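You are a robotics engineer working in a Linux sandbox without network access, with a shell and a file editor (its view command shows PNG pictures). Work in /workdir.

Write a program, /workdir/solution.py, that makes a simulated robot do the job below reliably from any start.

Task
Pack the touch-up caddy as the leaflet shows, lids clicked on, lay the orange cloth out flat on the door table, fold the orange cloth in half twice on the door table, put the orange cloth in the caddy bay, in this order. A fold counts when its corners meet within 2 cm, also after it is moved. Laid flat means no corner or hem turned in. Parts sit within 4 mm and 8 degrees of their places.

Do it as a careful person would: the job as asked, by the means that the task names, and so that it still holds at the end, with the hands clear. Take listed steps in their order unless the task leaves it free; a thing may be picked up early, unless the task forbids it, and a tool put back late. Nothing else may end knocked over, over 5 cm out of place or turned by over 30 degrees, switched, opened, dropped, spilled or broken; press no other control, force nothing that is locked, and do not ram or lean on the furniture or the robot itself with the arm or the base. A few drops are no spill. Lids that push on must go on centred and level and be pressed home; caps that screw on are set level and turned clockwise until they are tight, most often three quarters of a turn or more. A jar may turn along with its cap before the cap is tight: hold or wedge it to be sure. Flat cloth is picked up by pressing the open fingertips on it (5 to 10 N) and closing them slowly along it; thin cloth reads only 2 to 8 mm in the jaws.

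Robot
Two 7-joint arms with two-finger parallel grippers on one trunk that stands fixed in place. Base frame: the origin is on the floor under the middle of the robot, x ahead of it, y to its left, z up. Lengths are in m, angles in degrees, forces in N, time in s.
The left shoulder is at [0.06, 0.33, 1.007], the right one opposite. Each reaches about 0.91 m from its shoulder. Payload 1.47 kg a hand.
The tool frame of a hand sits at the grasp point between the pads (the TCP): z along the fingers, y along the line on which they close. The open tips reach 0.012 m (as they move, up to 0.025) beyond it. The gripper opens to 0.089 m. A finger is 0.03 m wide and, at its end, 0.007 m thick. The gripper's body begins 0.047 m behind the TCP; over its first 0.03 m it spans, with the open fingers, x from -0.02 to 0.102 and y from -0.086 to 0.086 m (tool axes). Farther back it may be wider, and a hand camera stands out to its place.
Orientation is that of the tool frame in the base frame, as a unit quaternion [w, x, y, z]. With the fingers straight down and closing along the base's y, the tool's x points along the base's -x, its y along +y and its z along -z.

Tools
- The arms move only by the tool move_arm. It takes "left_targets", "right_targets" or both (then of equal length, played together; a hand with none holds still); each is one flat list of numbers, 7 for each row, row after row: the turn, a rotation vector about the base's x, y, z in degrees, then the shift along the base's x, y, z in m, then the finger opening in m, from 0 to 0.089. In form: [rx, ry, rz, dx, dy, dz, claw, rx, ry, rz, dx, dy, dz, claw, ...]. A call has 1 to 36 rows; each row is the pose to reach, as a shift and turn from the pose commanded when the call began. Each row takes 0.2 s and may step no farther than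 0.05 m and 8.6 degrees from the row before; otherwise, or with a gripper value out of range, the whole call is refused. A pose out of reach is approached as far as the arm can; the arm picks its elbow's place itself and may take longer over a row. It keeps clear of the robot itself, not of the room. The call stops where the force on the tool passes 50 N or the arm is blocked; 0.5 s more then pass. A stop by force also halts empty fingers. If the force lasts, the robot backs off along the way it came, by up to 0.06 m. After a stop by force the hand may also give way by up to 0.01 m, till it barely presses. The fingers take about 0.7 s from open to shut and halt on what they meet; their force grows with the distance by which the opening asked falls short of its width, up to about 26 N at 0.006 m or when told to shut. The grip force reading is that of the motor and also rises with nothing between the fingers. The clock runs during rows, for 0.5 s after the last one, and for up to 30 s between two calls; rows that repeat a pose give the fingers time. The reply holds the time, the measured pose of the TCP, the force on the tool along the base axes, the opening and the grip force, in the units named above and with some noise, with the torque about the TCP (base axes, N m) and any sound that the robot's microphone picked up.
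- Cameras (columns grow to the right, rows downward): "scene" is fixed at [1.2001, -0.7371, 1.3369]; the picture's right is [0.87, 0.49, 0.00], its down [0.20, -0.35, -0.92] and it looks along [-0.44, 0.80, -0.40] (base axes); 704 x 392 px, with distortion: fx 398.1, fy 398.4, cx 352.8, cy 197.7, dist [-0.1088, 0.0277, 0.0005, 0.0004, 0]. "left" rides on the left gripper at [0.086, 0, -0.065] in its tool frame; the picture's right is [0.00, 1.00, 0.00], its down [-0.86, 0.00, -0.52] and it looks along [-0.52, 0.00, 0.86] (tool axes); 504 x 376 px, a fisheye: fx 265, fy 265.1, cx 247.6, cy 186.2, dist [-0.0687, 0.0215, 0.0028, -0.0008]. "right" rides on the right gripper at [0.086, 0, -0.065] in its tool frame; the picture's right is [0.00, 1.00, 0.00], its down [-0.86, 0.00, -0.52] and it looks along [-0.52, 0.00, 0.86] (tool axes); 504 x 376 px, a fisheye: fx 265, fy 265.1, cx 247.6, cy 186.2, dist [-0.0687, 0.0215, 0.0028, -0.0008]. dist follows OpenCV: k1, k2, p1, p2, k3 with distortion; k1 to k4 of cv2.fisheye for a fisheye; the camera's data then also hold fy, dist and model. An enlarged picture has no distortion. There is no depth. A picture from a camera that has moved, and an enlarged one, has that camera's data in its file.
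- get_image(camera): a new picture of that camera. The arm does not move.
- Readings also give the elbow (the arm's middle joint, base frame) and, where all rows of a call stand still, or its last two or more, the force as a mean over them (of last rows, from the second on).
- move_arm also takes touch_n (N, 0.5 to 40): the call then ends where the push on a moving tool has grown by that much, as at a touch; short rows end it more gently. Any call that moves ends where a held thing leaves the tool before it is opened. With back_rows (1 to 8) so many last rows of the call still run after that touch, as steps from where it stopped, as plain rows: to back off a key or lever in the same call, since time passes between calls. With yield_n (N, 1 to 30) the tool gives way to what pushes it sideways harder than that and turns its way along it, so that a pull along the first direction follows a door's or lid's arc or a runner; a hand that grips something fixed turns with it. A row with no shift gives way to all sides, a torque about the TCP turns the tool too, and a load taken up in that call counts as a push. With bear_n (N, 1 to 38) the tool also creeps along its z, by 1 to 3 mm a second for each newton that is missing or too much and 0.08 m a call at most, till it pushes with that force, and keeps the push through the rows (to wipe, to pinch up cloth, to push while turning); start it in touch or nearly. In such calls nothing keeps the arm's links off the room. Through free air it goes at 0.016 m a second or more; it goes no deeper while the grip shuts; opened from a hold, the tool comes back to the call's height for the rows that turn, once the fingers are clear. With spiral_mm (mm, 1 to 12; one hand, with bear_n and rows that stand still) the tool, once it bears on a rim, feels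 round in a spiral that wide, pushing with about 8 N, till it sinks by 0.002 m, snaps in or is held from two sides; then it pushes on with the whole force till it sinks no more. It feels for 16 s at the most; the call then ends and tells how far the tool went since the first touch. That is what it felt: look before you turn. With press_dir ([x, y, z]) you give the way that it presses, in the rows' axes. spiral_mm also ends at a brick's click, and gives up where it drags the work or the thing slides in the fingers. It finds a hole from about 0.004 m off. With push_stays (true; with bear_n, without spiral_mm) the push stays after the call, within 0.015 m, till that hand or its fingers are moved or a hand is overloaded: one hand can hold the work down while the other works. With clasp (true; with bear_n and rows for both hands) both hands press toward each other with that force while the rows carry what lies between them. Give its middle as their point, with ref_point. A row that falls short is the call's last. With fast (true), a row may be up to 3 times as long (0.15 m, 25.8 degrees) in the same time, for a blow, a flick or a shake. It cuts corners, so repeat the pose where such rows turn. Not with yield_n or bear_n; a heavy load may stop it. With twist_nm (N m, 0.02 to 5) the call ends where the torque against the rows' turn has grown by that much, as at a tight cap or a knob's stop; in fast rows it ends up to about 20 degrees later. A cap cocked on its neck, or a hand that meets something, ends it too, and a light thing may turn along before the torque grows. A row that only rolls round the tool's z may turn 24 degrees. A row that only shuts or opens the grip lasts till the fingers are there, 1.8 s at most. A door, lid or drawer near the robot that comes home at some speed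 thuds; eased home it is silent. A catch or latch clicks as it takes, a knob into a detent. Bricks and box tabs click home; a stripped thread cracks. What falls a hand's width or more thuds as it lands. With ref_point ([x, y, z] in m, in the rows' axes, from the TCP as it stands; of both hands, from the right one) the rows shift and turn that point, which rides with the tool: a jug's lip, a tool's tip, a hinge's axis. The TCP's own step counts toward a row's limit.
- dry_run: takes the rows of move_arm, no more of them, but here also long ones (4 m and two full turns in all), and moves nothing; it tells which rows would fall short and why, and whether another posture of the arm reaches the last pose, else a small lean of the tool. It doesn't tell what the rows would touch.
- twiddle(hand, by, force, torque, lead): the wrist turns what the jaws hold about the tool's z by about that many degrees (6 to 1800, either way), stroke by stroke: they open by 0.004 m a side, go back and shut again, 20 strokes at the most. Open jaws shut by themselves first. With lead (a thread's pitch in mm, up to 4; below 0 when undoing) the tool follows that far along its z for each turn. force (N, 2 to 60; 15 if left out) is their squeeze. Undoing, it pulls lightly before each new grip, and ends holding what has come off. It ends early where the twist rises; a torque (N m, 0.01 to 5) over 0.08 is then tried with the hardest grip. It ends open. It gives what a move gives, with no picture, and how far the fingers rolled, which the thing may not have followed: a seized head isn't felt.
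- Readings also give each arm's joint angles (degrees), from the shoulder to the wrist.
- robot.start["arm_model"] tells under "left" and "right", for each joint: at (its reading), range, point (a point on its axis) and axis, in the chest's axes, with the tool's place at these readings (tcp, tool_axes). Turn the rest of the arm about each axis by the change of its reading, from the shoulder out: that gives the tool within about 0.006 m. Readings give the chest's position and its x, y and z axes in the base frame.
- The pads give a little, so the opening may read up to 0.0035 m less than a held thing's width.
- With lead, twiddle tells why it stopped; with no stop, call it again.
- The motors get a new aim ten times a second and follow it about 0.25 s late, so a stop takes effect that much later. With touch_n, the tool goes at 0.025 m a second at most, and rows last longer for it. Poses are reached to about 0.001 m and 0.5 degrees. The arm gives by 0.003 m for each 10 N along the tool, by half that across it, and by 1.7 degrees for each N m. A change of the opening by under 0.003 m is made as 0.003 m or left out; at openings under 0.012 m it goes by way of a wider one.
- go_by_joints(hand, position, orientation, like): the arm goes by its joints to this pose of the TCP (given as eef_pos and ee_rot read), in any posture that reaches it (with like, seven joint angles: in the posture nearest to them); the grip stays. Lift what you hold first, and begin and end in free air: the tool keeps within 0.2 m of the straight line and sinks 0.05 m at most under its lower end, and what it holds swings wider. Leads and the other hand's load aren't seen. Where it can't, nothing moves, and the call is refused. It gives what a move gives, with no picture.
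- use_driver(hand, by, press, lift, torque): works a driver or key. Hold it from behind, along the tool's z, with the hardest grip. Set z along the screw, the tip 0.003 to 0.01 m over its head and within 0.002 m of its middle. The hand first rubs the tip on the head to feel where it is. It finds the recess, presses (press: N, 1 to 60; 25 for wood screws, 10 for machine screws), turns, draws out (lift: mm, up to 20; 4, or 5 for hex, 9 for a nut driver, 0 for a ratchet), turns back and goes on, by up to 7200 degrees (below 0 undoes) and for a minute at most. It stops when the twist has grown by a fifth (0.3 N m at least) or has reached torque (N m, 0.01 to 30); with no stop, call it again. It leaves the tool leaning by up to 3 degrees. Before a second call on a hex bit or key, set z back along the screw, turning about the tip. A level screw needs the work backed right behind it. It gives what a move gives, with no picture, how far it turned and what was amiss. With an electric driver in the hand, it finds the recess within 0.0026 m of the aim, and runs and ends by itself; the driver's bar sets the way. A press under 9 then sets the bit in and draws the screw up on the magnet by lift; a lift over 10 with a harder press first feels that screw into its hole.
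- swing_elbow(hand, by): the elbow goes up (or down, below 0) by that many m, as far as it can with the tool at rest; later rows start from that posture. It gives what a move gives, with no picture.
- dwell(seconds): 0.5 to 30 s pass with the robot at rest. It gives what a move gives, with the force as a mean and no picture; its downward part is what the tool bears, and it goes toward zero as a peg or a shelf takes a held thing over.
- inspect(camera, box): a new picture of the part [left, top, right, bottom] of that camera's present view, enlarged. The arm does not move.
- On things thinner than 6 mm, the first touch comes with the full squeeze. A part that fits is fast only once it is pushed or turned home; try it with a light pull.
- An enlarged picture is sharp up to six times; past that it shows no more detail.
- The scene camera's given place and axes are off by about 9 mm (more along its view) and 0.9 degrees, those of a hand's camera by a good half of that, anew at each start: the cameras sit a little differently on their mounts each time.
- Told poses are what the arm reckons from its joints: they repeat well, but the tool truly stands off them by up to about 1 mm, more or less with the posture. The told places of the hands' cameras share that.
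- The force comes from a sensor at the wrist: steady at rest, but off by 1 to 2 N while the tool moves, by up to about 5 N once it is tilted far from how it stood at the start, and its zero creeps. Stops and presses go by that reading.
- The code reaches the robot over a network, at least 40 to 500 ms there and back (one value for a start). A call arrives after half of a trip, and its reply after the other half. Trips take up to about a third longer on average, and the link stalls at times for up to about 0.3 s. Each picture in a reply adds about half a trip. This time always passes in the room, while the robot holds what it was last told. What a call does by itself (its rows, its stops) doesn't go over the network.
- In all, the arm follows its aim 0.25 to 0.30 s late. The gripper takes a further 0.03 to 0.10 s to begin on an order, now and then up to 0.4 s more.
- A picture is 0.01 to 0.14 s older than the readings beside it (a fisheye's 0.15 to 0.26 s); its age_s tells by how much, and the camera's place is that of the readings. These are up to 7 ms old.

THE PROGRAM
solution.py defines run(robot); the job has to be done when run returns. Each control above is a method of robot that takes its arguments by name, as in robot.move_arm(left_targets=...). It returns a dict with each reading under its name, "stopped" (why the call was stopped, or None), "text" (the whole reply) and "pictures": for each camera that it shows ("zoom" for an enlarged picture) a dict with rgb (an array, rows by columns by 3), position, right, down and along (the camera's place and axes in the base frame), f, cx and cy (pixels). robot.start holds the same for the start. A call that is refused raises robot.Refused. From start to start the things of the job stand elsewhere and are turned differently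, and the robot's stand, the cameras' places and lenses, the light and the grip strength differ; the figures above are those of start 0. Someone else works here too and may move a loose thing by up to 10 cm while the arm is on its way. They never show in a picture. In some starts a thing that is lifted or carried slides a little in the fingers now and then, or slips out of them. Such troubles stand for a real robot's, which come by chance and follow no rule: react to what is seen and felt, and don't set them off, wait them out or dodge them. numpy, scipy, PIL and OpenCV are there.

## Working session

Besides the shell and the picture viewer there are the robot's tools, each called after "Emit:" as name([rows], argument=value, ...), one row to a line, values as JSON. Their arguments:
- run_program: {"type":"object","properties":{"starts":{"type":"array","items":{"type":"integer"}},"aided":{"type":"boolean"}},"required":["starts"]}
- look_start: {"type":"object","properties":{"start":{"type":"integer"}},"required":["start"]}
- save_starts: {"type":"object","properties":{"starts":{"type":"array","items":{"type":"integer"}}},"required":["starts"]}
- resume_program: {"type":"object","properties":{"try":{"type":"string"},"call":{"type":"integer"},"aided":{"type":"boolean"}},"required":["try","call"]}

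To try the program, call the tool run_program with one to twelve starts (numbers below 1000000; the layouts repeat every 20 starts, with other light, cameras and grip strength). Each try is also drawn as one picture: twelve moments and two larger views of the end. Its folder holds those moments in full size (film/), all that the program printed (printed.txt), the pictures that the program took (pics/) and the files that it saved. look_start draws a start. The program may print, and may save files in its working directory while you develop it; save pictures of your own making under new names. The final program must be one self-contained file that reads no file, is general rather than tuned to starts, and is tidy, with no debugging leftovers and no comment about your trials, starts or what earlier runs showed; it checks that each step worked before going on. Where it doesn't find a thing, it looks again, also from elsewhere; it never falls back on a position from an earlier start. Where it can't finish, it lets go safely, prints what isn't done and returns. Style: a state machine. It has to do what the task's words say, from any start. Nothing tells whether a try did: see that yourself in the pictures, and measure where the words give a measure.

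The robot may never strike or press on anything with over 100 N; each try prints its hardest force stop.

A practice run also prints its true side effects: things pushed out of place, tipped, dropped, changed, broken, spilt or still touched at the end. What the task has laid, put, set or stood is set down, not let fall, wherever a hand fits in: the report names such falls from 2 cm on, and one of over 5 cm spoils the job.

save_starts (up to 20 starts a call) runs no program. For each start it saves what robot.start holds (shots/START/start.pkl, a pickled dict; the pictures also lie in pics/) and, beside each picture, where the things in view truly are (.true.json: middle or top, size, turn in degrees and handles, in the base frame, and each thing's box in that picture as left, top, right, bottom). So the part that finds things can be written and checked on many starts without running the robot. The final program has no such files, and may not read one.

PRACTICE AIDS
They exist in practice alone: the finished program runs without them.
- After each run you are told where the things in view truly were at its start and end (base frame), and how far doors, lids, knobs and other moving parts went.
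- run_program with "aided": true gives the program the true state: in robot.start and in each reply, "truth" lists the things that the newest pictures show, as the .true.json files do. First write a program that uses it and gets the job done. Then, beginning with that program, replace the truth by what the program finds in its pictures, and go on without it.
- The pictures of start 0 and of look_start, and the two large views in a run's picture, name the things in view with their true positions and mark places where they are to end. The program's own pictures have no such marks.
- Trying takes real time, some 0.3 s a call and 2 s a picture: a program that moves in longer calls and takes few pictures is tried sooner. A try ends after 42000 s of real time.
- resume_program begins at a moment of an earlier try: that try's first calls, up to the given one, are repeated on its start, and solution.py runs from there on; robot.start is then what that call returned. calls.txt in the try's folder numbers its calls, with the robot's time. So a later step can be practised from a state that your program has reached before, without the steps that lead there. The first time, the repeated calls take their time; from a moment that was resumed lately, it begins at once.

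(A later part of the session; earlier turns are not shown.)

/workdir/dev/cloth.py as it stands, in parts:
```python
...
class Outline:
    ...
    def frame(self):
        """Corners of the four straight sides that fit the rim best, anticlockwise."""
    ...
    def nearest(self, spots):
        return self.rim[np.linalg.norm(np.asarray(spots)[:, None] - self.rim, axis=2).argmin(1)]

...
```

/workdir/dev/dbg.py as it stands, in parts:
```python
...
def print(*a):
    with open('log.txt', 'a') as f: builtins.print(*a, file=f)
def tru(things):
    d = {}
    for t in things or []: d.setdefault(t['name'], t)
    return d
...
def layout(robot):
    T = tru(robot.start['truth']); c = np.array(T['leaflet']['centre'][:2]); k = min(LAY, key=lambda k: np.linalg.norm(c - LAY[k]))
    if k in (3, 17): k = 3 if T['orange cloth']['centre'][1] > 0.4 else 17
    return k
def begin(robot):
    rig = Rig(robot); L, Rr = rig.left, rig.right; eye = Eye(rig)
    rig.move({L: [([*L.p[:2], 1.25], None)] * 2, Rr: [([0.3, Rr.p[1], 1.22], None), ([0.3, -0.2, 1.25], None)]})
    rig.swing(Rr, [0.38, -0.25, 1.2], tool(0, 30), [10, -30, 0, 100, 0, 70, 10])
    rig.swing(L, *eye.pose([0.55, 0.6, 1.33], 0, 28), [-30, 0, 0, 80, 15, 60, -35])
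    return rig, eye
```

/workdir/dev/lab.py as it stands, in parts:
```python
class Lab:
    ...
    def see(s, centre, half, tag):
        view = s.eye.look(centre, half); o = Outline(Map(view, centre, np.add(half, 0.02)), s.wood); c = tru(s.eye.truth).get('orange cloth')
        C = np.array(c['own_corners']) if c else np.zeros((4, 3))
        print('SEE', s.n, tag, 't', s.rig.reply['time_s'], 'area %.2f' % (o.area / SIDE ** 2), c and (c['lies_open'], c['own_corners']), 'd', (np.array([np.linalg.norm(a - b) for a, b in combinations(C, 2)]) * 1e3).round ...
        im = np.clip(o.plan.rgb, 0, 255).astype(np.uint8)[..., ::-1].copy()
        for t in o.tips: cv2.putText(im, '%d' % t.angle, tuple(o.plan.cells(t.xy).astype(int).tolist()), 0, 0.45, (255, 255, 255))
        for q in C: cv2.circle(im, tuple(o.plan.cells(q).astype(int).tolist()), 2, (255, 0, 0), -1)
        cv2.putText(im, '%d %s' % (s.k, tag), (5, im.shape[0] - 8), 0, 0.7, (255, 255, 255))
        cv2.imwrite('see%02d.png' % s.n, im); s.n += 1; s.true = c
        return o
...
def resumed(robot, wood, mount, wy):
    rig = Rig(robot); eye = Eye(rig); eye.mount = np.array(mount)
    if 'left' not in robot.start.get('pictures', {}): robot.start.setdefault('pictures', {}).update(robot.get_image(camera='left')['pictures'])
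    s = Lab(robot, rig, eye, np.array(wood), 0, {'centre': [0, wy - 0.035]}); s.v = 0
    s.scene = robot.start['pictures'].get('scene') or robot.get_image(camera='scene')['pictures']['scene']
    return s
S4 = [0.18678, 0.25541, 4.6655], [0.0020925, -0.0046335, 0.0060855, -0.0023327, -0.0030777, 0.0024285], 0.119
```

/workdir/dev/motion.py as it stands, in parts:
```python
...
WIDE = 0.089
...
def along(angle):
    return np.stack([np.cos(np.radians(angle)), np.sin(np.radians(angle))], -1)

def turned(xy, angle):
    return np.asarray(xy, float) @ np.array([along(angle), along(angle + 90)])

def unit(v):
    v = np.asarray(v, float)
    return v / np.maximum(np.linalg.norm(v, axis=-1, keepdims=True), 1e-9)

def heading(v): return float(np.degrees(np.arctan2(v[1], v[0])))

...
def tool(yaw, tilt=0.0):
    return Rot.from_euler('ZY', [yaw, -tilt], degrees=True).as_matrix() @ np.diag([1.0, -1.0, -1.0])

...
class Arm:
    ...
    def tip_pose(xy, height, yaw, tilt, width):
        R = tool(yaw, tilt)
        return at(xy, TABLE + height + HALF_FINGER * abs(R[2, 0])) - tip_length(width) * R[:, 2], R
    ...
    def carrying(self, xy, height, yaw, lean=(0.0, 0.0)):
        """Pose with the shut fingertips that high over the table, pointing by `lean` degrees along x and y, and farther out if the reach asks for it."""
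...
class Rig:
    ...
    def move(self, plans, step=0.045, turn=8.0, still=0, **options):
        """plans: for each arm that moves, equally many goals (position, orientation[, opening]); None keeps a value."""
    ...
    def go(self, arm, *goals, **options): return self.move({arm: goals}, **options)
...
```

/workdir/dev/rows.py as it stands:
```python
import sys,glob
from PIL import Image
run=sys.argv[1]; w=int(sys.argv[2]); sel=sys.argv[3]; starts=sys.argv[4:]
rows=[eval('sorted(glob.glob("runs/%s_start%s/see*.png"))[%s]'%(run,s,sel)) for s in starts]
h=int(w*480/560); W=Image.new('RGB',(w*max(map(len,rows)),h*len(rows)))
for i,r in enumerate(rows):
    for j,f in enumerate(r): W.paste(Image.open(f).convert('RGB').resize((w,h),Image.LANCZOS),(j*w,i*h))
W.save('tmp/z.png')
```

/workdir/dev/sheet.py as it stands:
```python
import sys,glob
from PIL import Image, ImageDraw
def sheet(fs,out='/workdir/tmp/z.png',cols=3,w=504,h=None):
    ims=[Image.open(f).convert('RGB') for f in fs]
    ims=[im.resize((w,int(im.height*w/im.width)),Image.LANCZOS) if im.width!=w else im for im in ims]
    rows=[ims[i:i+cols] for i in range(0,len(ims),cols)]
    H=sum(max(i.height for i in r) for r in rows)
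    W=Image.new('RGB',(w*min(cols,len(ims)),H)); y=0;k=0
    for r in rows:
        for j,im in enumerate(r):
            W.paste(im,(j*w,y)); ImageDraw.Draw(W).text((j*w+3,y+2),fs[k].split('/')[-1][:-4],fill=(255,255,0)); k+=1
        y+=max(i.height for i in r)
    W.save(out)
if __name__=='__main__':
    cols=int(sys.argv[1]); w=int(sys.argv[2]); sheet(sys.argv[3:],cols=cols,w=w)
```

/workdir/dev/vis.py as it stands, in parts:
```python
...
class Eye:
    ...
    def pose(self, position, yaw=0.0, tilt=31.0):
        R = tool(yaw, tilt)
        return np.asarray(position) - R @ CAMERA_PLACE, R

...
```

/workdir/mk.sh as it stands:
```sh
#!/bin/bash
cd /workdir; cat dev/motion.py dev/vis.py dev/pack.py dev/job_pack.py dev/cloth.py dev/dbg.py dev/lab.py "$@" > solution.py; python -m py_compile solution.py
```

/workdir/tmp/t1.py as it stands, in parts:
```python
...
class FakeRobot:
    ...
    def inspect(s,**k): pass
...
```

```bash
cd /workdir; ls -d runs/01[4-9]*; for d in runs/01[45]*; do ls -la --time-style=full-iso $d/*.py $d/see*; cat $d/log.txt; done
```

```text
runs/014_start4
runs/015_start4
-rw-r--r-- 1 agent agent 236079 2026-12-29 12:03:07.094288086 +0000 runs/014_start4/see00.png
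-rw-r--r-- 1 agent agent 204335 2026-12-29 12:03:33.422286903 +0000 runs/014_start4/see01.png
-rw-r--r-- 1 agent agent 234568 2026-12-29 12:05:52.326280665 +0000 runs/014_start4/see02.png
-rw-r--r-- 1 agent agent 232172 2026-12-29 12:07:09.902277181 +0000 runs/014_start4/see03.png
-rw-r--r-- 1 agent agent 409697 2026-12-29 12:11:46.534264758 +0000 runs/014_start4/see04.png
-rw-r--r-- 1 agent agent 417521 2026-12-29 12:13:47.746259315 +0000 runs/014_start4/see05.png
-rw-r--r-- 1 agent agent 376537 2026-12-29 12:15:41.154254222 +0000 runs/014_start4/see06.png
-rw-r--r-- 1 agent agent 377773 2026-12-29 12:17:38.238248963 +0000 runs/014_start4/see07.png
-rw-r--r-- 1 agent agent 232215 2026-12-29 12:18:41.286246132 +0000 runs/014_start4/see08.png
-rw-r--r-- 1 agent agent  59687 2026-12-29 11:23:47.420259973 +0000 runs/014_start4/solution.py
157.1 ['stopped', 'text', 'time_s', 'left_eef_pos', 'left_ee_rot', 'left_contact_force', 'left_torque', 'left_width', 'left_gripper_force', 'left_joint angles', 'left_elbow', 'right_eef_pos', 'right_ee_rot', 'right_contact_force', 'right_torque', 'right_width', 'right_gripper_force', 'right_joint angles', 'right_elbow', "left joints allow a turn about the tool's z of", "right joints allow a turn about the tool's z of", 'chest position', 'chest axes', 'truth', 'pictures', 'arm_model']
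SEE 0 flat t 157.1 area 0.99 (0.97, [[0.748, 0.273, 0.884], [0.437, 0.255, 0.881], [0.438, -0.024, 0.881], [0.747, -0.027, 0.885]]) d [312. 429. 300. 279. 419. 309.]
  iron None 45.677683346633756 18.0 (array([0.2, 1.4, 2.5]), array([-0.7,  1.7,  6.8])) [-0.5  1.4  5.1] [ 1.8 -1.9  4.8]
SEE 2 iron fr t 173.6 area 0.95 (0.93, [[0.766, 0.237, 0.885], [0.452, 0.244, 0.881], [0.474, -0.05, 0.881], [0.775, -0.058, 0.887]]) d [314. 409. 295. 295. 442. 301.]
  iron None 45.738796903183385 0.0 (array([ 0.3, -0.3,  0.2]), array([0.3, 0.9, 0.2])) [ 0.9 -0.4  1.7] [0.4 0.6 0. ]
SEE 3 iron nl t 184.9 area 0.95 (0.93, [[0.766, 0.237, 0.885], [0.452, 0.244, 0.881], [0.474, -0.05, 0.881], [0.775, -0.058, 0.887]]) d [314. 409. 295. 295. 442. 301.]
  pinch None [([0.746, 0.211], 3, 2), ([0.759, -0.028], 3, 18)] F [3.9 4. ] [3.5 3.3] [[0.6, 0.0, 2.1], [0.3, -0.2, 2.1]] w [0.002, 0.002]
SHOT 4 pinch [[0.766, 0.22, 0.881], [0.456, 0.244, 0.881], [0.473, -0.05, 0.881], [0.772, -0.037, 0.883]]
  taut 0.2208399102082698 0.002 0.002
SHOT 5 hang [[0.521, 0.242, 1.206], [0.486, 0.268, 0.942], [0.481, -0.024, 0.94], [0.516, 0.001, 1.193]]
SHOT 6 down [[0.765, 0.246, 0.886], [0.456, 0.274, 0.881], [0.453, -0.032, 0.881], [0.761, -0.008, 0.883]]
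  unpinch (array([-0.2,  0.3,  1.8]), array([-0.4,  0.1,  2.9])) [ 0.5 -1.8  5.7] [-0.9  1.4  5.5]
SHOT 7 open [[0.766, 0.275, 0.881], [0.458, 0.274, 0.881], [0.454, -0.03, 0.881], [0.762, -0.039, 0.886]]
SEE 8 relay t 223.0 area 1.01 (0.98, [[0.767, 0.273, 0.882], [0.458, 0.274, 0.881], [0.454, -0.03, 0.881], [0.761, -0.04, 0.886]]) d [309. 436. 313. 304. 436. 307.]
-rw-r--r-- 1 agent agent 233487 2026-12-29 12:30:23.310214605 +0000 runs/015_start4/see00.png
-rw-r--r-- 1 agent agent 345520 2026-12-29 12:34:56.542202334 +0000 runs/015_start4/see01.png
-rw-r--r-- 1 agent agent 355386 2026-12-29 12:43:56.642178079 +0000 runs/015_start4/see02.png
-rw-r--r-- 1 agent agent 360950 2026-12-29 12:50:52.426159407 +0000 runs/015_start4/see03.png
-rw-r--r-- 1 agent agent 241363 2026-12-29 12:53:16.126152953 +0000 runs/015_start4/see04.png
-rw-r--r-- 1 agent agent  59687 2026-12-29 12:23:06.992091284 +0000 runs/015_start4/solution.py
180.3 ['stopped', 'text', 'time_s', 'left_eef_pos', 'left_ee_rot', 'left_contact_force', 'left_torque', 'left_width', 'left_gripper_force', 'left_joint angles', 'left_elbow', 'right_eef_pos', 'right_ee_rot', 'right_contact_force', 'right_torque', 'right_width', 'right_gripper_force', 'right_joint angles', 'right_elbow', "left joints allow a turn about the tool's z of", "right joints allow a turn about the tool's z of", 'chest position', 'chest axes', 'truth', 'pictures', 'arm_model']
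SEE 0 fold1 t 180.3 area 0.51 (0.5, [[0.745, 0.109, 0.889], [0.73, 0.118, 0.887], [0.491, -0.066, 0.881], [0.498, -0.061, 0.881]]) d [ 18. 309. 300. 302. 293.   9.]
  pinch None [([0.616, 0.032], -54, 0)] F [7.1] [7.7] [[0.9, 0.5, 2.8]] w [0.002]
  w 0.002
  lift None 0.002
SHOT 1 press 4 [[0.731, 0.069, 0.883], [0.733, 0.111, 0.892], [0.517, -0.066, 0.887], [0.539, -0.061, 0.881]]
  pinch None [([0.571, 0.0], -54, 0)] F [18.2] [17.6] [[2.5, 1.1, 2.4]] w [0.0049]
  w 0.0049
  lift None 0.0049
SHOT 2 press 12 [[0.705, 0.013, 0.884], [0.721, 0.073, 0.892], [0.529, -0.067, 0.887], [0.557, -0.05, 0.881]]
  pinch None [([0.527, -0.032], -54, 0)] F [27.1] [29.3] [[4.5, 3.6, 0.9]] w [0.0085]
  w 0.0088
  lift None 0.0023
SHOT 3 press 20 [[0.723, 0.033, 0.884], [0.729, 0.09, 0.892], [0.524, -0.073, 0.902], [0.535, -0.059, 0.904]]
SEE 4 after t 242.3 area 0.48 (0.48, [[0.722, 0.033, 0.884], [0.729, 0.09, 0.892], [0.517, -0.078, 0.891], [0.543, -0.071, 0.881]]) d [ 58. 233. 207. 270. 246.  29.]
```

```bash
cd /workdir; python dev/sheet.py 5 380 runs/014_start4/see*.png runs/015_start4/see0[1-4].png
```

```text
(no output)
```

View /workdir/tmp/z.png

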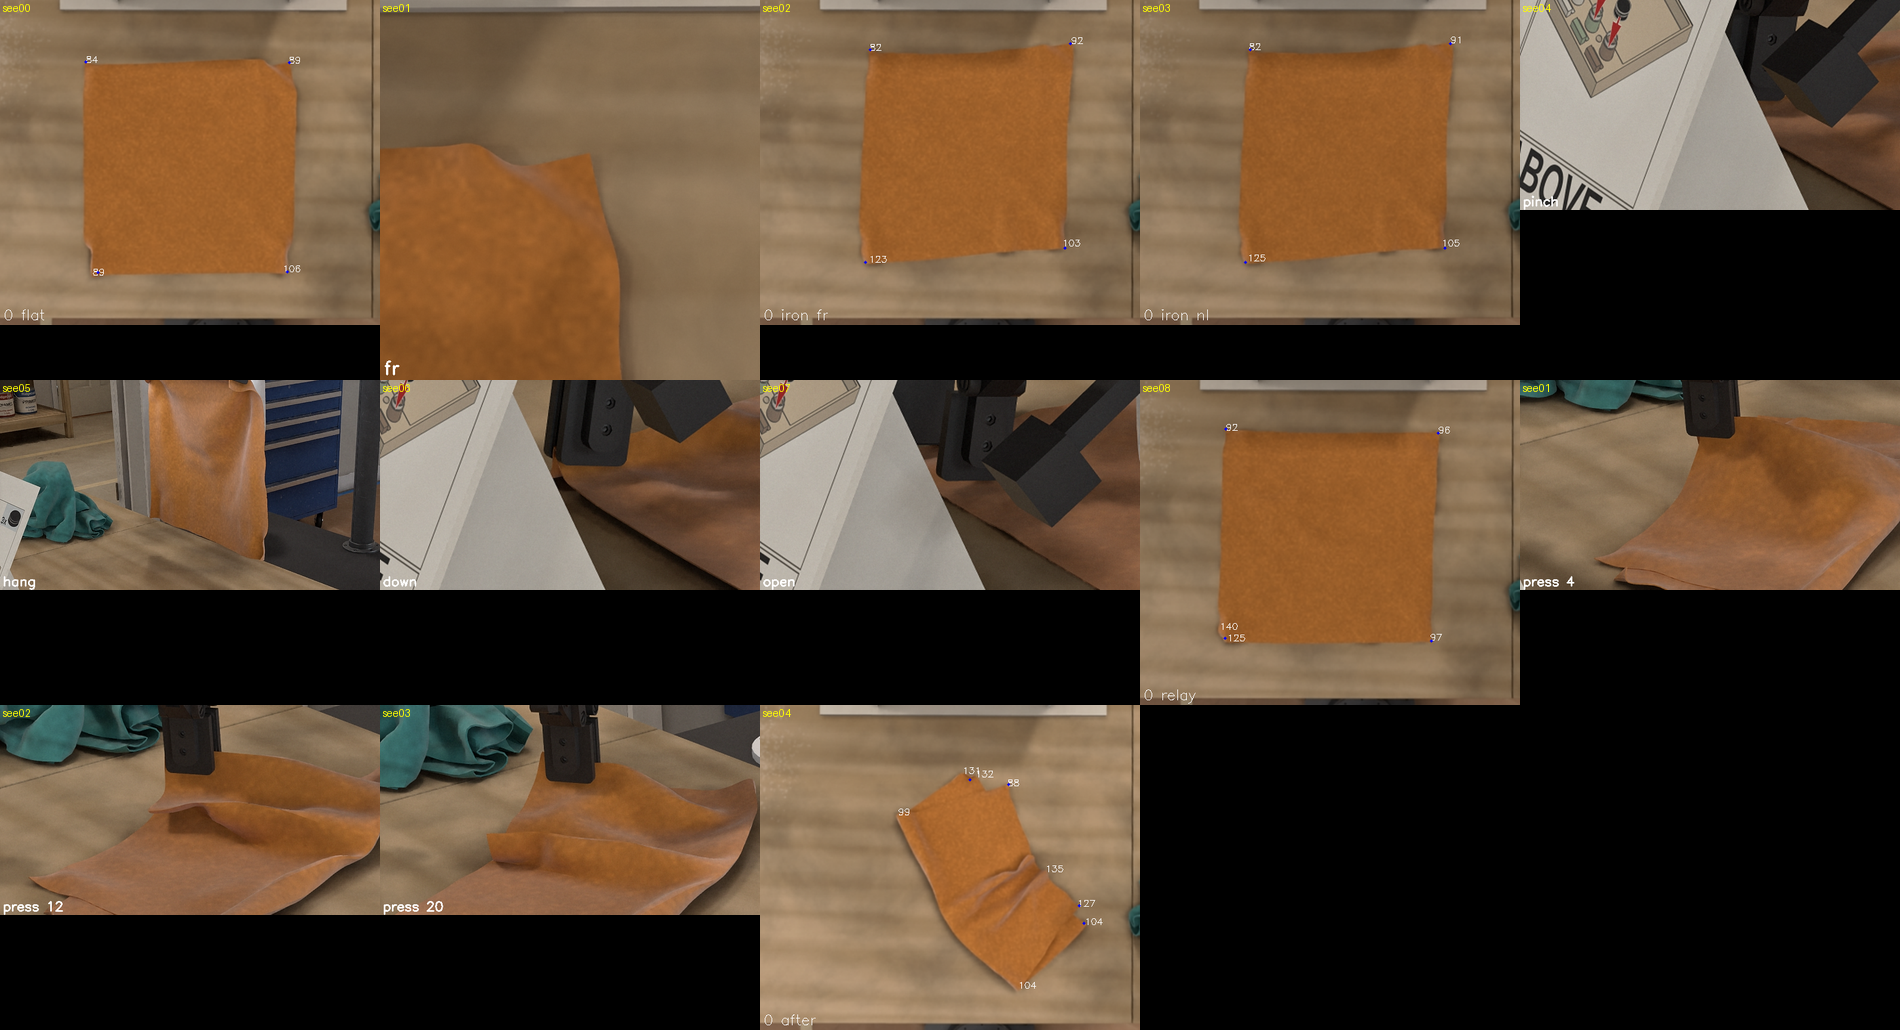

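```bash
cd /workdir; python dev/sheet.py 2 800 runs/015_start4/see0[1-3].png runs/014_start4/see05.png
```

```text
(no output)
```

View /workdir/tmp/z.png

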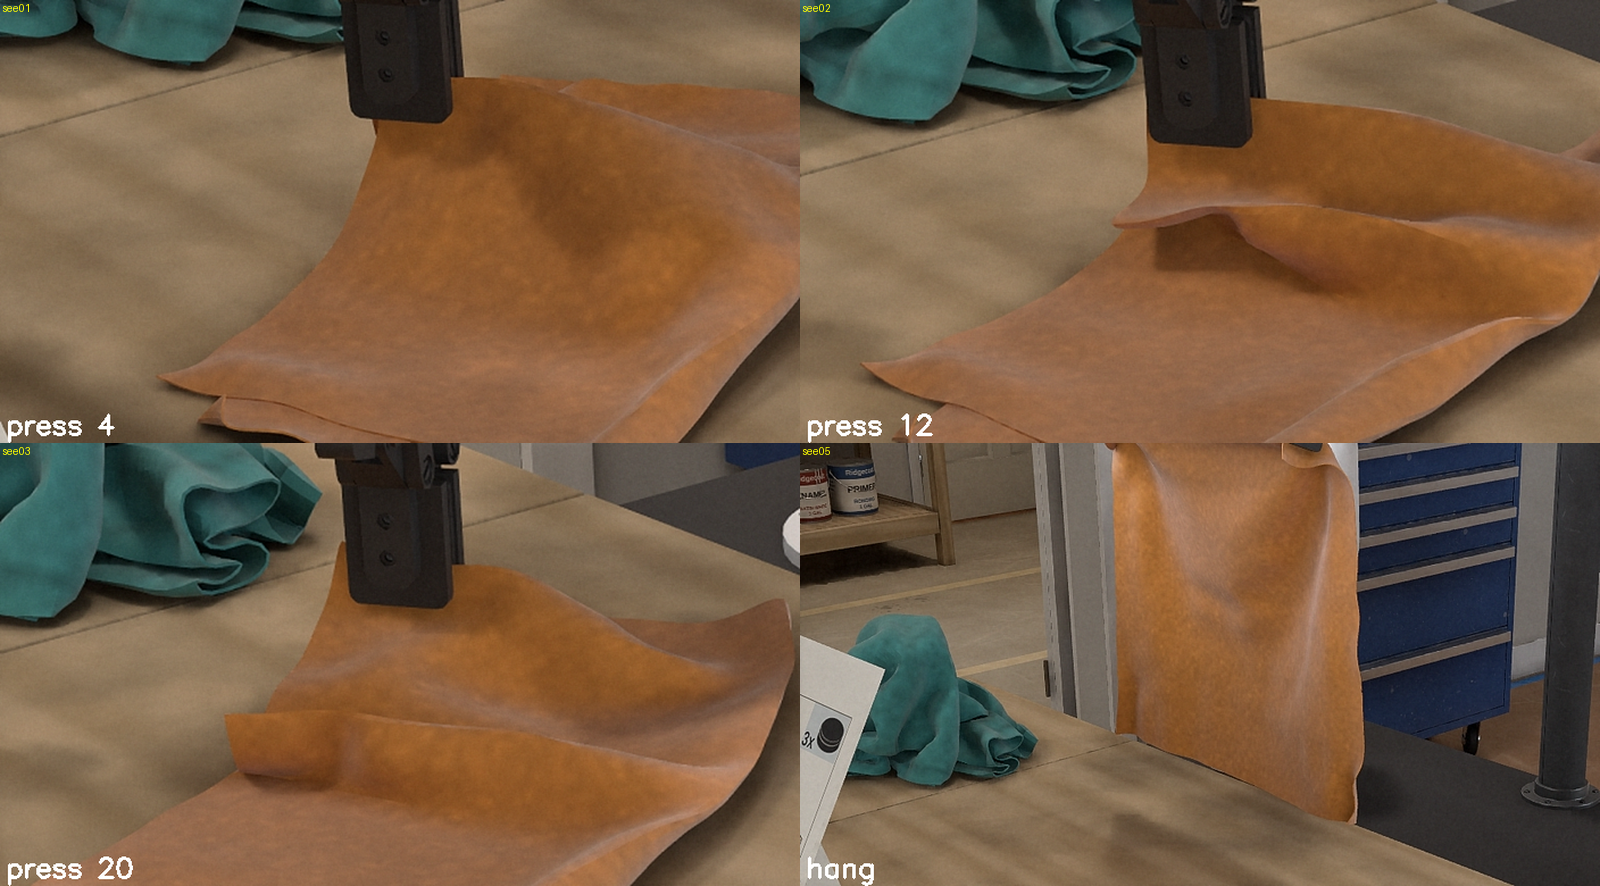

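```bash
cd /workdir; python dev/rows.py 013 280 ":7" 0 1 3 6 7 8 9
```

```text
(no output)
```

View /workdir/tmp/z.png

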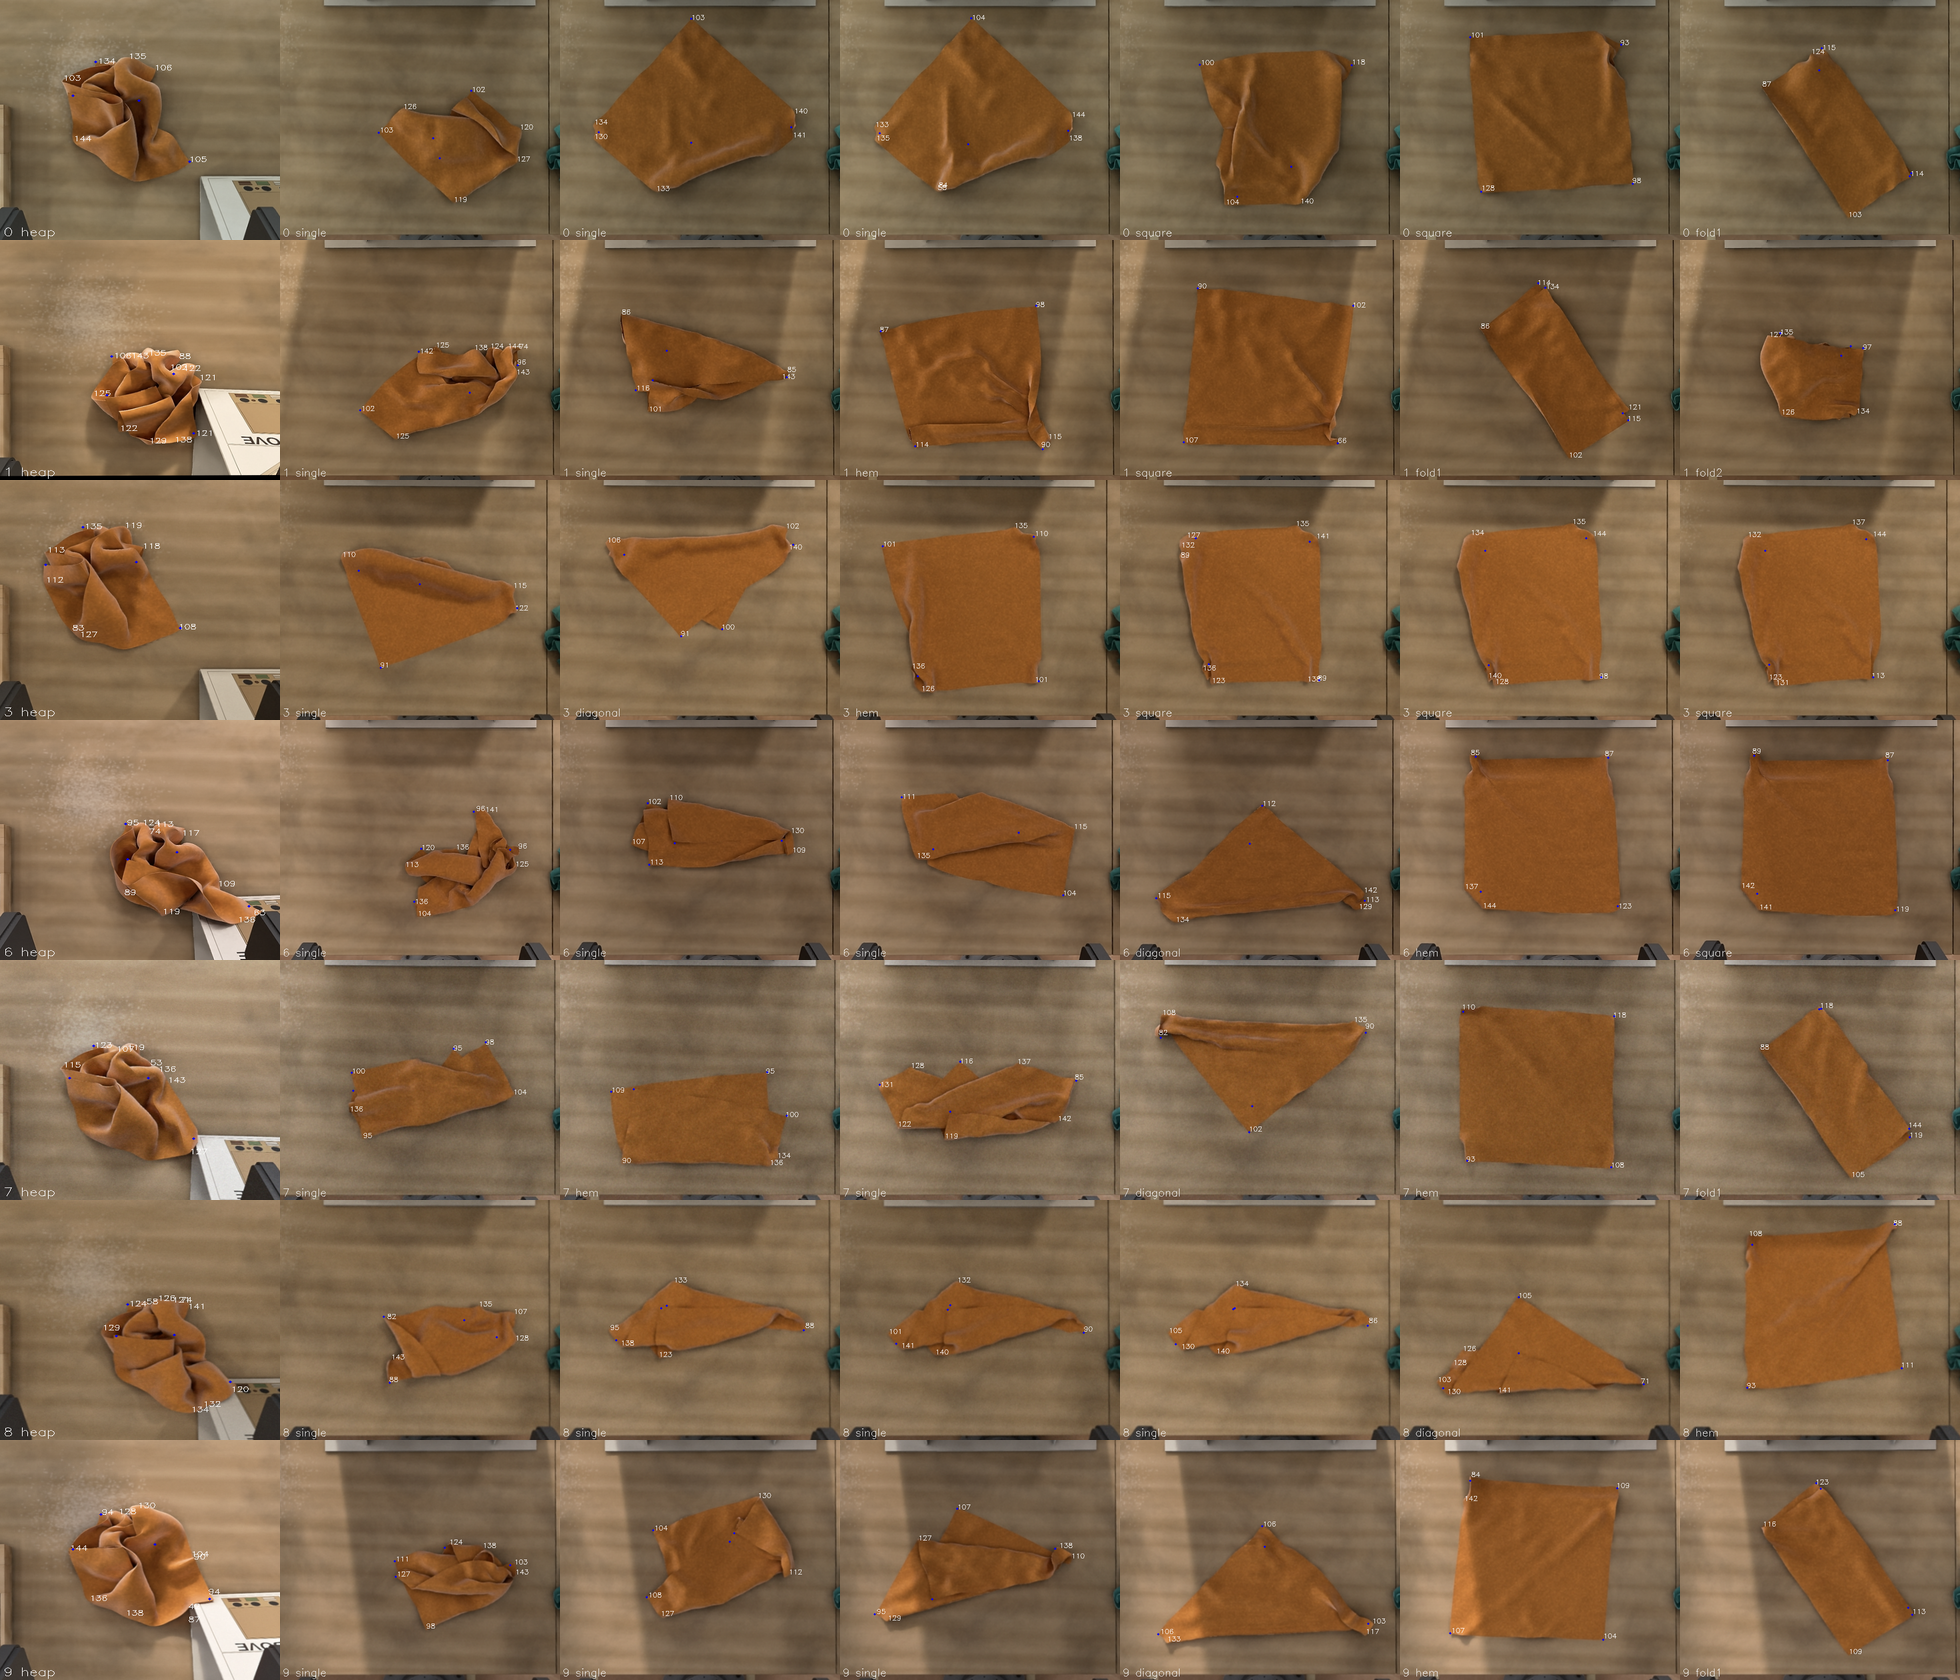

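```bash
cd /workdir; cat > dev/x2.py <<'E'
def own_view(s, arm, tag):
    r = s.robot.inspect(camera=arm.side, box=[148, 110, 348, 290]); c = tru(r.get('truth')).get('orange cloth')
    im = r['pictures']['zoom']['rgb'][..., ::-1].copy(); cv2.putText(im, tag + ' %.1f' % (arm.width * 1e3), (5, im.shape[0] - 8), 0, 0.8, (255, 255, 255), 2)
    cv2.imwrite('see%02d.png' % s.n, im); print('OWN', s.n, tag, arm.width, arm.force, c and c['own_corners']); s.n += 1
def test(s, arm, g, yaw, w, press, n, tilt=0):
    rig = s.rig; P = lambda h, c: (*arm.tip_pose(g, h, yaw, tilt, c), c)
    rig.go(arm, P(0.08, w), P(0.008, w), P(-press, w), still=1); own_view(s, arm, 'down')
    rig.go(arm, *[P(-press, c) for c in np.linspace(w, w / 2.5, n // 2 + 1)[1:]]); own_view(s, arm, 'half')
    rig.go(arm, *[P(-press, c) for c in np.linspace(w / 2.5, 0, n // 2 + 1)[1:]], still=1); own_view(s, arm, 'shut')
    rig.go(arm, P(0.003, 0), still=1); print(' relief', arm.width, arm.force)
    st = rig.go(arm, P(0.04, 0), step=0.012, still=1); own_view(s, arm, 'lift')
    st = rig.go(arm, P(0.12, 0), step=0.03, still=1); own_view(s, arm, 'high')
def run(robot):
    s = resumed(robot, *S4); rig, L, Rr = s.rig, s.L, s.R
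    o = s.see((0.6, s.wy), (0.22, 0.26), 'fold1'); F = o.frame(); mids = o.nearest((F + np.roll(F, -1, 0)) / 2); i = (mids @ along(125)).argmax(); a, b = mids[i], mids[i - 2]; u = unit(a - b); v = turned(u, 90)
    test(s, Rr, b + 0.012 * u, heading(u) - 180, *ARGS)
ARGS = 0.04, 0.004, 8
E
./mk.sh dev/x2.py
```

```text
(no output)
```

Emit:
resume_program(try="runs/013_start4", call=63, aided=true)

```text
start 4: the program ran to its end; ended at 202 s after 14 calls; force stops 0; side effects: tu cloth is still touched; picture: runs/016_start4/film.png
truly, at the start (base frame, m): white touch-up jar middle [0.47, 0.748, 0.906], turned 90.0 degrees; white wax stick middle [0.59, 0.68, 0.892], turned 90.0 degrees; sage touch-up jar middle [0.47, 0.612, 0.906], turned 90.0 degrees; sage wax stick middle [0.613, 0.806, 0.887], turned -2.0 degrees; walnut touch-up jar middle [0.47, 0.68, 0.906], turned 90.0 degrees; walnut wax stick middle [0.59, 0.612, 0.892], turned 90.0 degrees; stain marker middle [0.5, 0.646, 0.921], turned 90.0 degrees; jar lid middle [0.53, 0.612, 0.891], turned 90.0 degrees; jar lid middle [0.53, 0.68, 0.891], turned 90.0 degrees; jar lid middle [0.53, 0.748, 0.891], turned 90.0 degrees; orange cloth middle [0.735, 0.378, 0.9], its own corners [[0.754, 0.342, 0.881], [0.822, 0.417, 0.881], [0.772, 0.451, 0.926], [0.63, 0.272, 0.881]], 28% lying open; door table top [0.7, 0.5, 0.88], turned 90.0 degrees; caddy bay top [0.53, 0.68, 0.885], turned 90.0 degrees; leaflet middle [0.508, 0.084, 1.013], turned 92.0 degrees; teal t-shirt middle [0.556, -0.252, 0.918], its own corners (two of the hem, then the upper outer ends) [[0.637, -0.264, 0.882], [0.548, -0.279, 0.881], [0.537, -0.152, 0.881], [0.61, -0.327, 0.882]], the middle of its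 top edge [0.468, -0.192, 0.882], 16% lying open
truly, at the end (base frame, m): white touch-up jar middle [0.47, 0.748, 0.906], turned 90.0 degrees; white wax stick middle [0.59, 0.68, 0.892], turned 90.0 degrees; sage touch-up jar middle [0.47, 0.612, 0.906], turned 90.0 degrees; sage wax stick middle [0.613, 0.806, 0.887], turned -2.0 degrees; walnut touch-up jar middle [0.47, 0.68, 0.906], turned 90.0 degrees; walnut wax stick middle [0.59, 0.612, 0.892], turned 90.0 degrees; stain marker middle [0.5, 0.646, 0.921], turned 90.0 degrees; jar lid middle [0.53, 0.612, 0.891], turned 90.0 degrees; jar lid middle [0.53, 0.68, 0.891], turned 90.0 degrees; jar lid middle [0.53, 0.748, 0.891], turned 90.0 degrees; orange cloth middle [0.59, 0.067, 0.908], its own corners [[0.654, 0.003, 0.884], [0.733, 0.097, 0.892], [0.508, -0.067, 0.888], [0.613, -0.012, 0.881]], 40% lying open; door table top [0.7, 0.5, 0.88], turned 90.0 degrees; caddy bay top [0.53, 0.68, 0.885], turned 90.0 degrees; teal t-shirt middle [0.556, -0.252, 0.918], its own corners (two of the hem, then the upper outer ends) [[0.637, -0.264, 0.882], [0.548, -0.279, 0.881], [0.537, -0.152, 0.881], [0.61, -0.327, 0.882]], the middle of its top edge [0.468, -0.192, 0.882], 16% lying open; leaflet middle [0.921, 0.1, 1.013], turned 90.0 degrees
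```

```bash
cd /workdir; cat runs/016*/log.txt; sed -i 's/^ARGS = .*/ARGS = 0.07, 0.004, 12/' dev/x2.py; ./mk.sh dev/x2.py
```

```text
SEE 0 fold1 t 180.3 area 0.51 (0.5, [[0.745, 0.109, 0.889], [0.73, 0.118, 0.887], [0.491, -0.066, 0.881], [0.498, -0.061, 0.881]]) d [ 18. 309. 300. 302. 293.   9.]
OWN 1 down 0.0403 [ 0.1 -0.3  8.9] [[0.745, 0.109, 0.889], [0.73, 0.118, 0.887], [0.492, -0.066, 0.881], [0.499, -0.061, 0.881]]
OWN 2 half 0.0151 [-2.4 -0.9 15.5] [[0.741, 0.093, 0.891], [0.728, 0.108, 0.888], [0.51, -0.066, 0.881], [0.517, -0.06, 0.881]]
OWN 3 shut 0.0023 [-2.2 -0.4 22. ] [[0.741, 0.082, 0.89], [0.729, 0.1, 0.887], [0.516, -0.066, 0.881], [0.523, -0.06, 0.882]]
 relief 0.0023 [ 0.2  1.3 20.3]
OWN 4 lift 0.002 [0.  0.1 0.1] [[0.737, 0.072, 0.884], [0.733, 0.097, 0.892], [0.508, -0.068, 0.882], [0.516, -0.063, 0.881]]
OWN 5 high 0.002 [0.  0.3 0.2] [[0.654, 0.003, 0.884], [0.733, 0.097, 0.892], [0.508, -0.067, 0.888], [0.613, -0.012, 0.881]]
```

Emit:
resume_program(try="runs/013_start4", call=63, aided=true)

```text
start 4: the program ran to its end; ended at 199 s after 14 calls; force stops 0; side effects: tu cloth is still touched; picture: runs/017_start4/film.png
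truly, at the start (base frame, m): white touch-up jar middle [0.47, 0.748, 0.906], turned 90.0 degrees; white wax stick middle [0.59, 0.68, 0.892], turned 90.0 degrees; sage touch-up jar middle [0.47, 0.612, 0.906], turned 90.0 degrees; sage wax stick middle [0.613, 0.806, 0.887], turned -2.0 degrees; walnut touch-up jar middle [0.47, 0.68, 0.906], turned 90.0 degrees; walnut wax stick middle [0.59, 0.612, 0.892], turned 90.0 degrees; stain marker middle [0.5, 0.646, 0.921], turned 90.0 degrees; jar lid middle [0.53, 0.612, 0.891], turned 90.0 degrees; jar lid middle [0.53, 0.68, 0.891], turned 90.0 degrees; jar lid middle [0.53, 0.748, 0.891], turned 90.0 degrees; orange cloth middle [0.735, 0.378, 0.9], its own corners [[0.754, 0.342, 0.881], [0.822, 0.417, 0.881], [0.772, 0.451, 0.926], [0.63, 0.272, 0.881]], 28% lying open; door table top [0.7, 0.5, 0.88], turned 90.0 degrees; caddy bay top [0.53, 0.68, 0.885], turned 90.0 degrees; leaflet middle [0.508, 0.084, 1.013], turned 92.0 degrees; teal t-shirt middle [0.556, -0.252, 0.918], its own corners (two of the hem, then the upper outer ends) [[0.637, -0.264, 0.882], [0.548, -0.279, 0.881], [0.537, -0.152, 0.881], [0.61, -0.327, 0.882]], the middle of its top edge [0.468, -0.192, 0.882], 16% lying open
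truly, at the end (base frame, m): white touch-up jar middle [0.47, 0.748, 0.906], turned 90.0 degrees; white wax stick middle [0.59, 0.68, 0.892], turned 90.0 degrees; sage touch-up jar middle [0.47, 0.612, 0.906], turned 90.0 degrees; sage wax stick middle [0.613, 0.806, 0.887], turned -2.0 degrees; walnut touch-up jar middle [0.47, 0.68, 0.906], turned 90.0 degrees; walnut wax stick middle [0.59, 0.612, 0.892], turned 90.0 degrees; stain marker middle [0.5, 0.646, 0.921], turned 90.0 degrees; jar lid middle [0.53, 0.612, 0.891], turned 90.0 degrees; jar lid middle [0.53, 0.68, 0.891], turned 90.0 degrees; jar lid middle [0.53, 0.748, 0.891], turned 90.0 degrees; orange cloth middle [0.595, 0.071, 0.936], its own corners [[0.663, -0.001, 0.898], [0.67, 0.034, 0.894], [0.648, 0.012, 0.884], [0.637, 0.022, 0.891]], 21% lying open; door table top [0.7, 0.5, 0.88], turned 90.0 degrees; caddy bay top [0.53, 0.68, 0.885], turned 90.0 degrees; teal t-shirt middle [0.556, -0.252, 0.918], its own corners (two of the hem, then the upper outer ends) [[0.637, -0.264, 0.882], [0.548, -0.279, 0.881], [0.537, -0.152, 0.881], [0.61, -0.327, 0.882]], the middle of its top edge [0.468, -0.192, 0.882], 16% lying open; leaflet middle [0.921, 0.1, 1.013], turned 90.0 degrees
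```

```bash
cd /workdir; cat runs/017*/log.txt; python dev/sheet.py 5 390 runs/016*/see0[1-5].png runs/017*/see0[1-5].png
```

```text
SEE 0 fold1 t 180.3 area 0.51 (0.5, [[0.745, 0.109, 0.889], [0.73, 0.118, 0.887], [0.491, -0.066, 0.881], [0.498, -0.061, 0.881]]) d [ 18. 309. 300. 302. 293.   9.]
OWN 1 down 0.07 [-0.5 -0.6  9.1] [[0.745, 0.109, 0.889], [0.73, 0.119, 0.887], [0.492, -0.066, 0.881], [0.499, -0.061, 0.881]]
OWN 2 half 0.0272 [ 0.  -0.3 15.7] [[0.736, 0.084, 0.89], [0.723, 0.1, 0.887], [0.524, -0.062, 0.881], [0.53, -0.057, 0.881]]
OWN 3 shut 0.0029 [-4.6 -2.5 24.1] [[0.731, 0.066, 0.883], [0.727, 0.096, 0.892], [0.534, -0.06, 0.881], [0.54, -0.054, 0.881]]
 relief 0.0029 [-3.2 -2.  21.5]
OWN 4 lift 0.0029 [0.3 0.7 0.2] [[0.726, 0.057, 0.883], [0.727, 0.096, 0.892], [0.534, -0.06, 0.881], [0.539, -0.054, 0.882]]
OWN 5 high 0.0029 [0.2 0.3 0.3] [[0.663, -0.001, 0.898], [0.67, 0.034, 0.894], [0.648, 0.012, 0.884], [0.637, 0.022, 0.891]]
```

View /workdir/tmp/z.png

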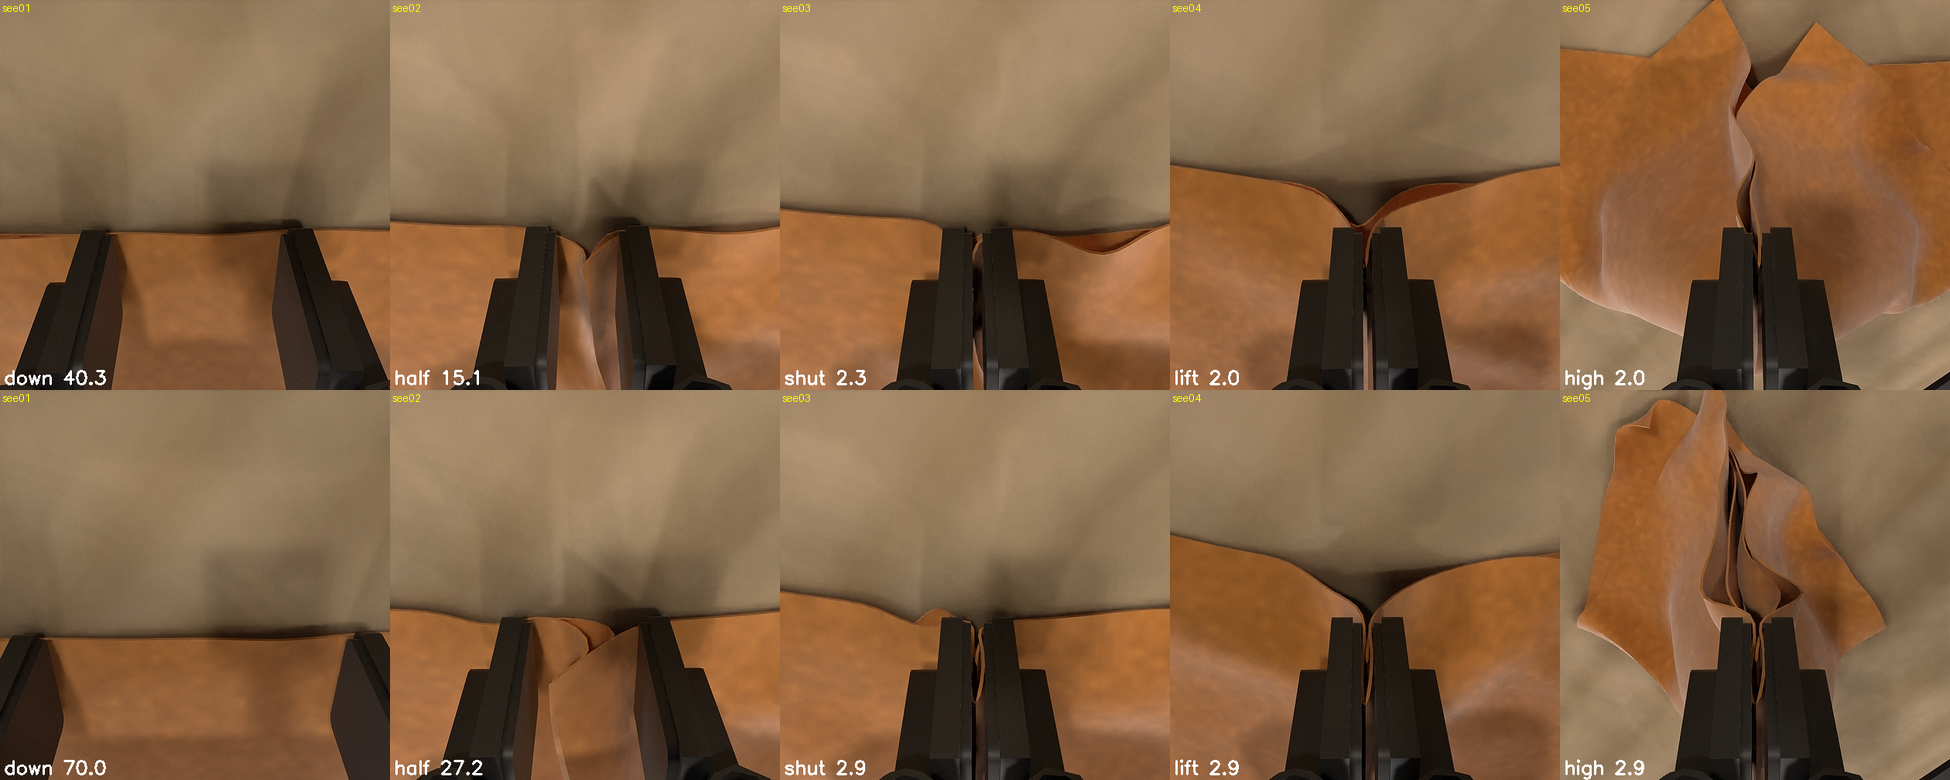

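```bash
cd /workdir
cat > dev/x3.py <<'E'
import pickle
def dry(rig, goals):
    rows = {a.side + '_targets': [float(v) for g in goals for v in (*Rot.from_matrix(g[a][1] @ a.R.T).as_rotvec(degrees=True), *(g[a][0] - a.p), 0.07)] for a in (rig.left, rig.right)}
    try: return rig.robot.dry_run(**rows)['text']
    except Exception as e: return str(e)
def run(robot):
    k = layout(robot); rig, eye = begin(robot); L, Rr = rig.left, rig.right; pics = []
    for y in (0.35, 0.1):
        rig.go(L, eye.pose([0.62, y, 1.38], 0, 25), still=1)
        pics.append(robot.inspect(camera='left', box=[20, 0, 484, 376])['pictures']['zoom'])
    lf = tru(robot.start['truth'])['leaflet']; pickle.dump((pics, lf), open('leaf.pkl', 'wb')); wy = lf['centre'][1] + 0.035
    if k not in (7, 9): return
    rig.move({L: [(*eye.pose([0.52, wy, 1.36], 0, 26), WIDE)], Rr: [([0.42, wy - 0.4, 1.17], tool(0, 30), WIDE)]})
    def pair(c, phi, D, h, apart, lean=0, to=0):
        return {a: a.carrying(np.asarray(c) + sg * D / 2 * along(phi), h, phi - 90 + 90 * sg, lean * along(to) - sg * apart * along(phi)) for a, sg in ((L, 1), (Rr, -1))}
    for phi, apart, D, c in [(125, 0, 0.13, (0.58, -0.035)), (125, 0, 0.11, (0.58, -0.035)), (125, 6, 0.11, (0.58, -0.035)), (125, 12, 0.11, (0.58, -0.035)), (115, 6, 0.11, (0.58, -0.035)), (125, 6, 0.11, (0.56, -0.07)), (135, 6, 0.11, (0.56, -0.07))]:
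        c = np.array(c) + (0, wy)
        print('##', phi, apart, D, c, dry(rig, [pair(c, phi, D + 0.1, 0.15, apart), pair(c, phi, D, 0.08, apart), pair(c, phi, D, 0, apart), pair(c, phi, D, 0.14, apart), pair((0.66, wy), 90, D, 0.14, apart), pair((0.5, wy), 90, D, 0.01, apart, 35, 0)]))
E
./mk.sh dev/x3.py
```

```text
(no output)
```

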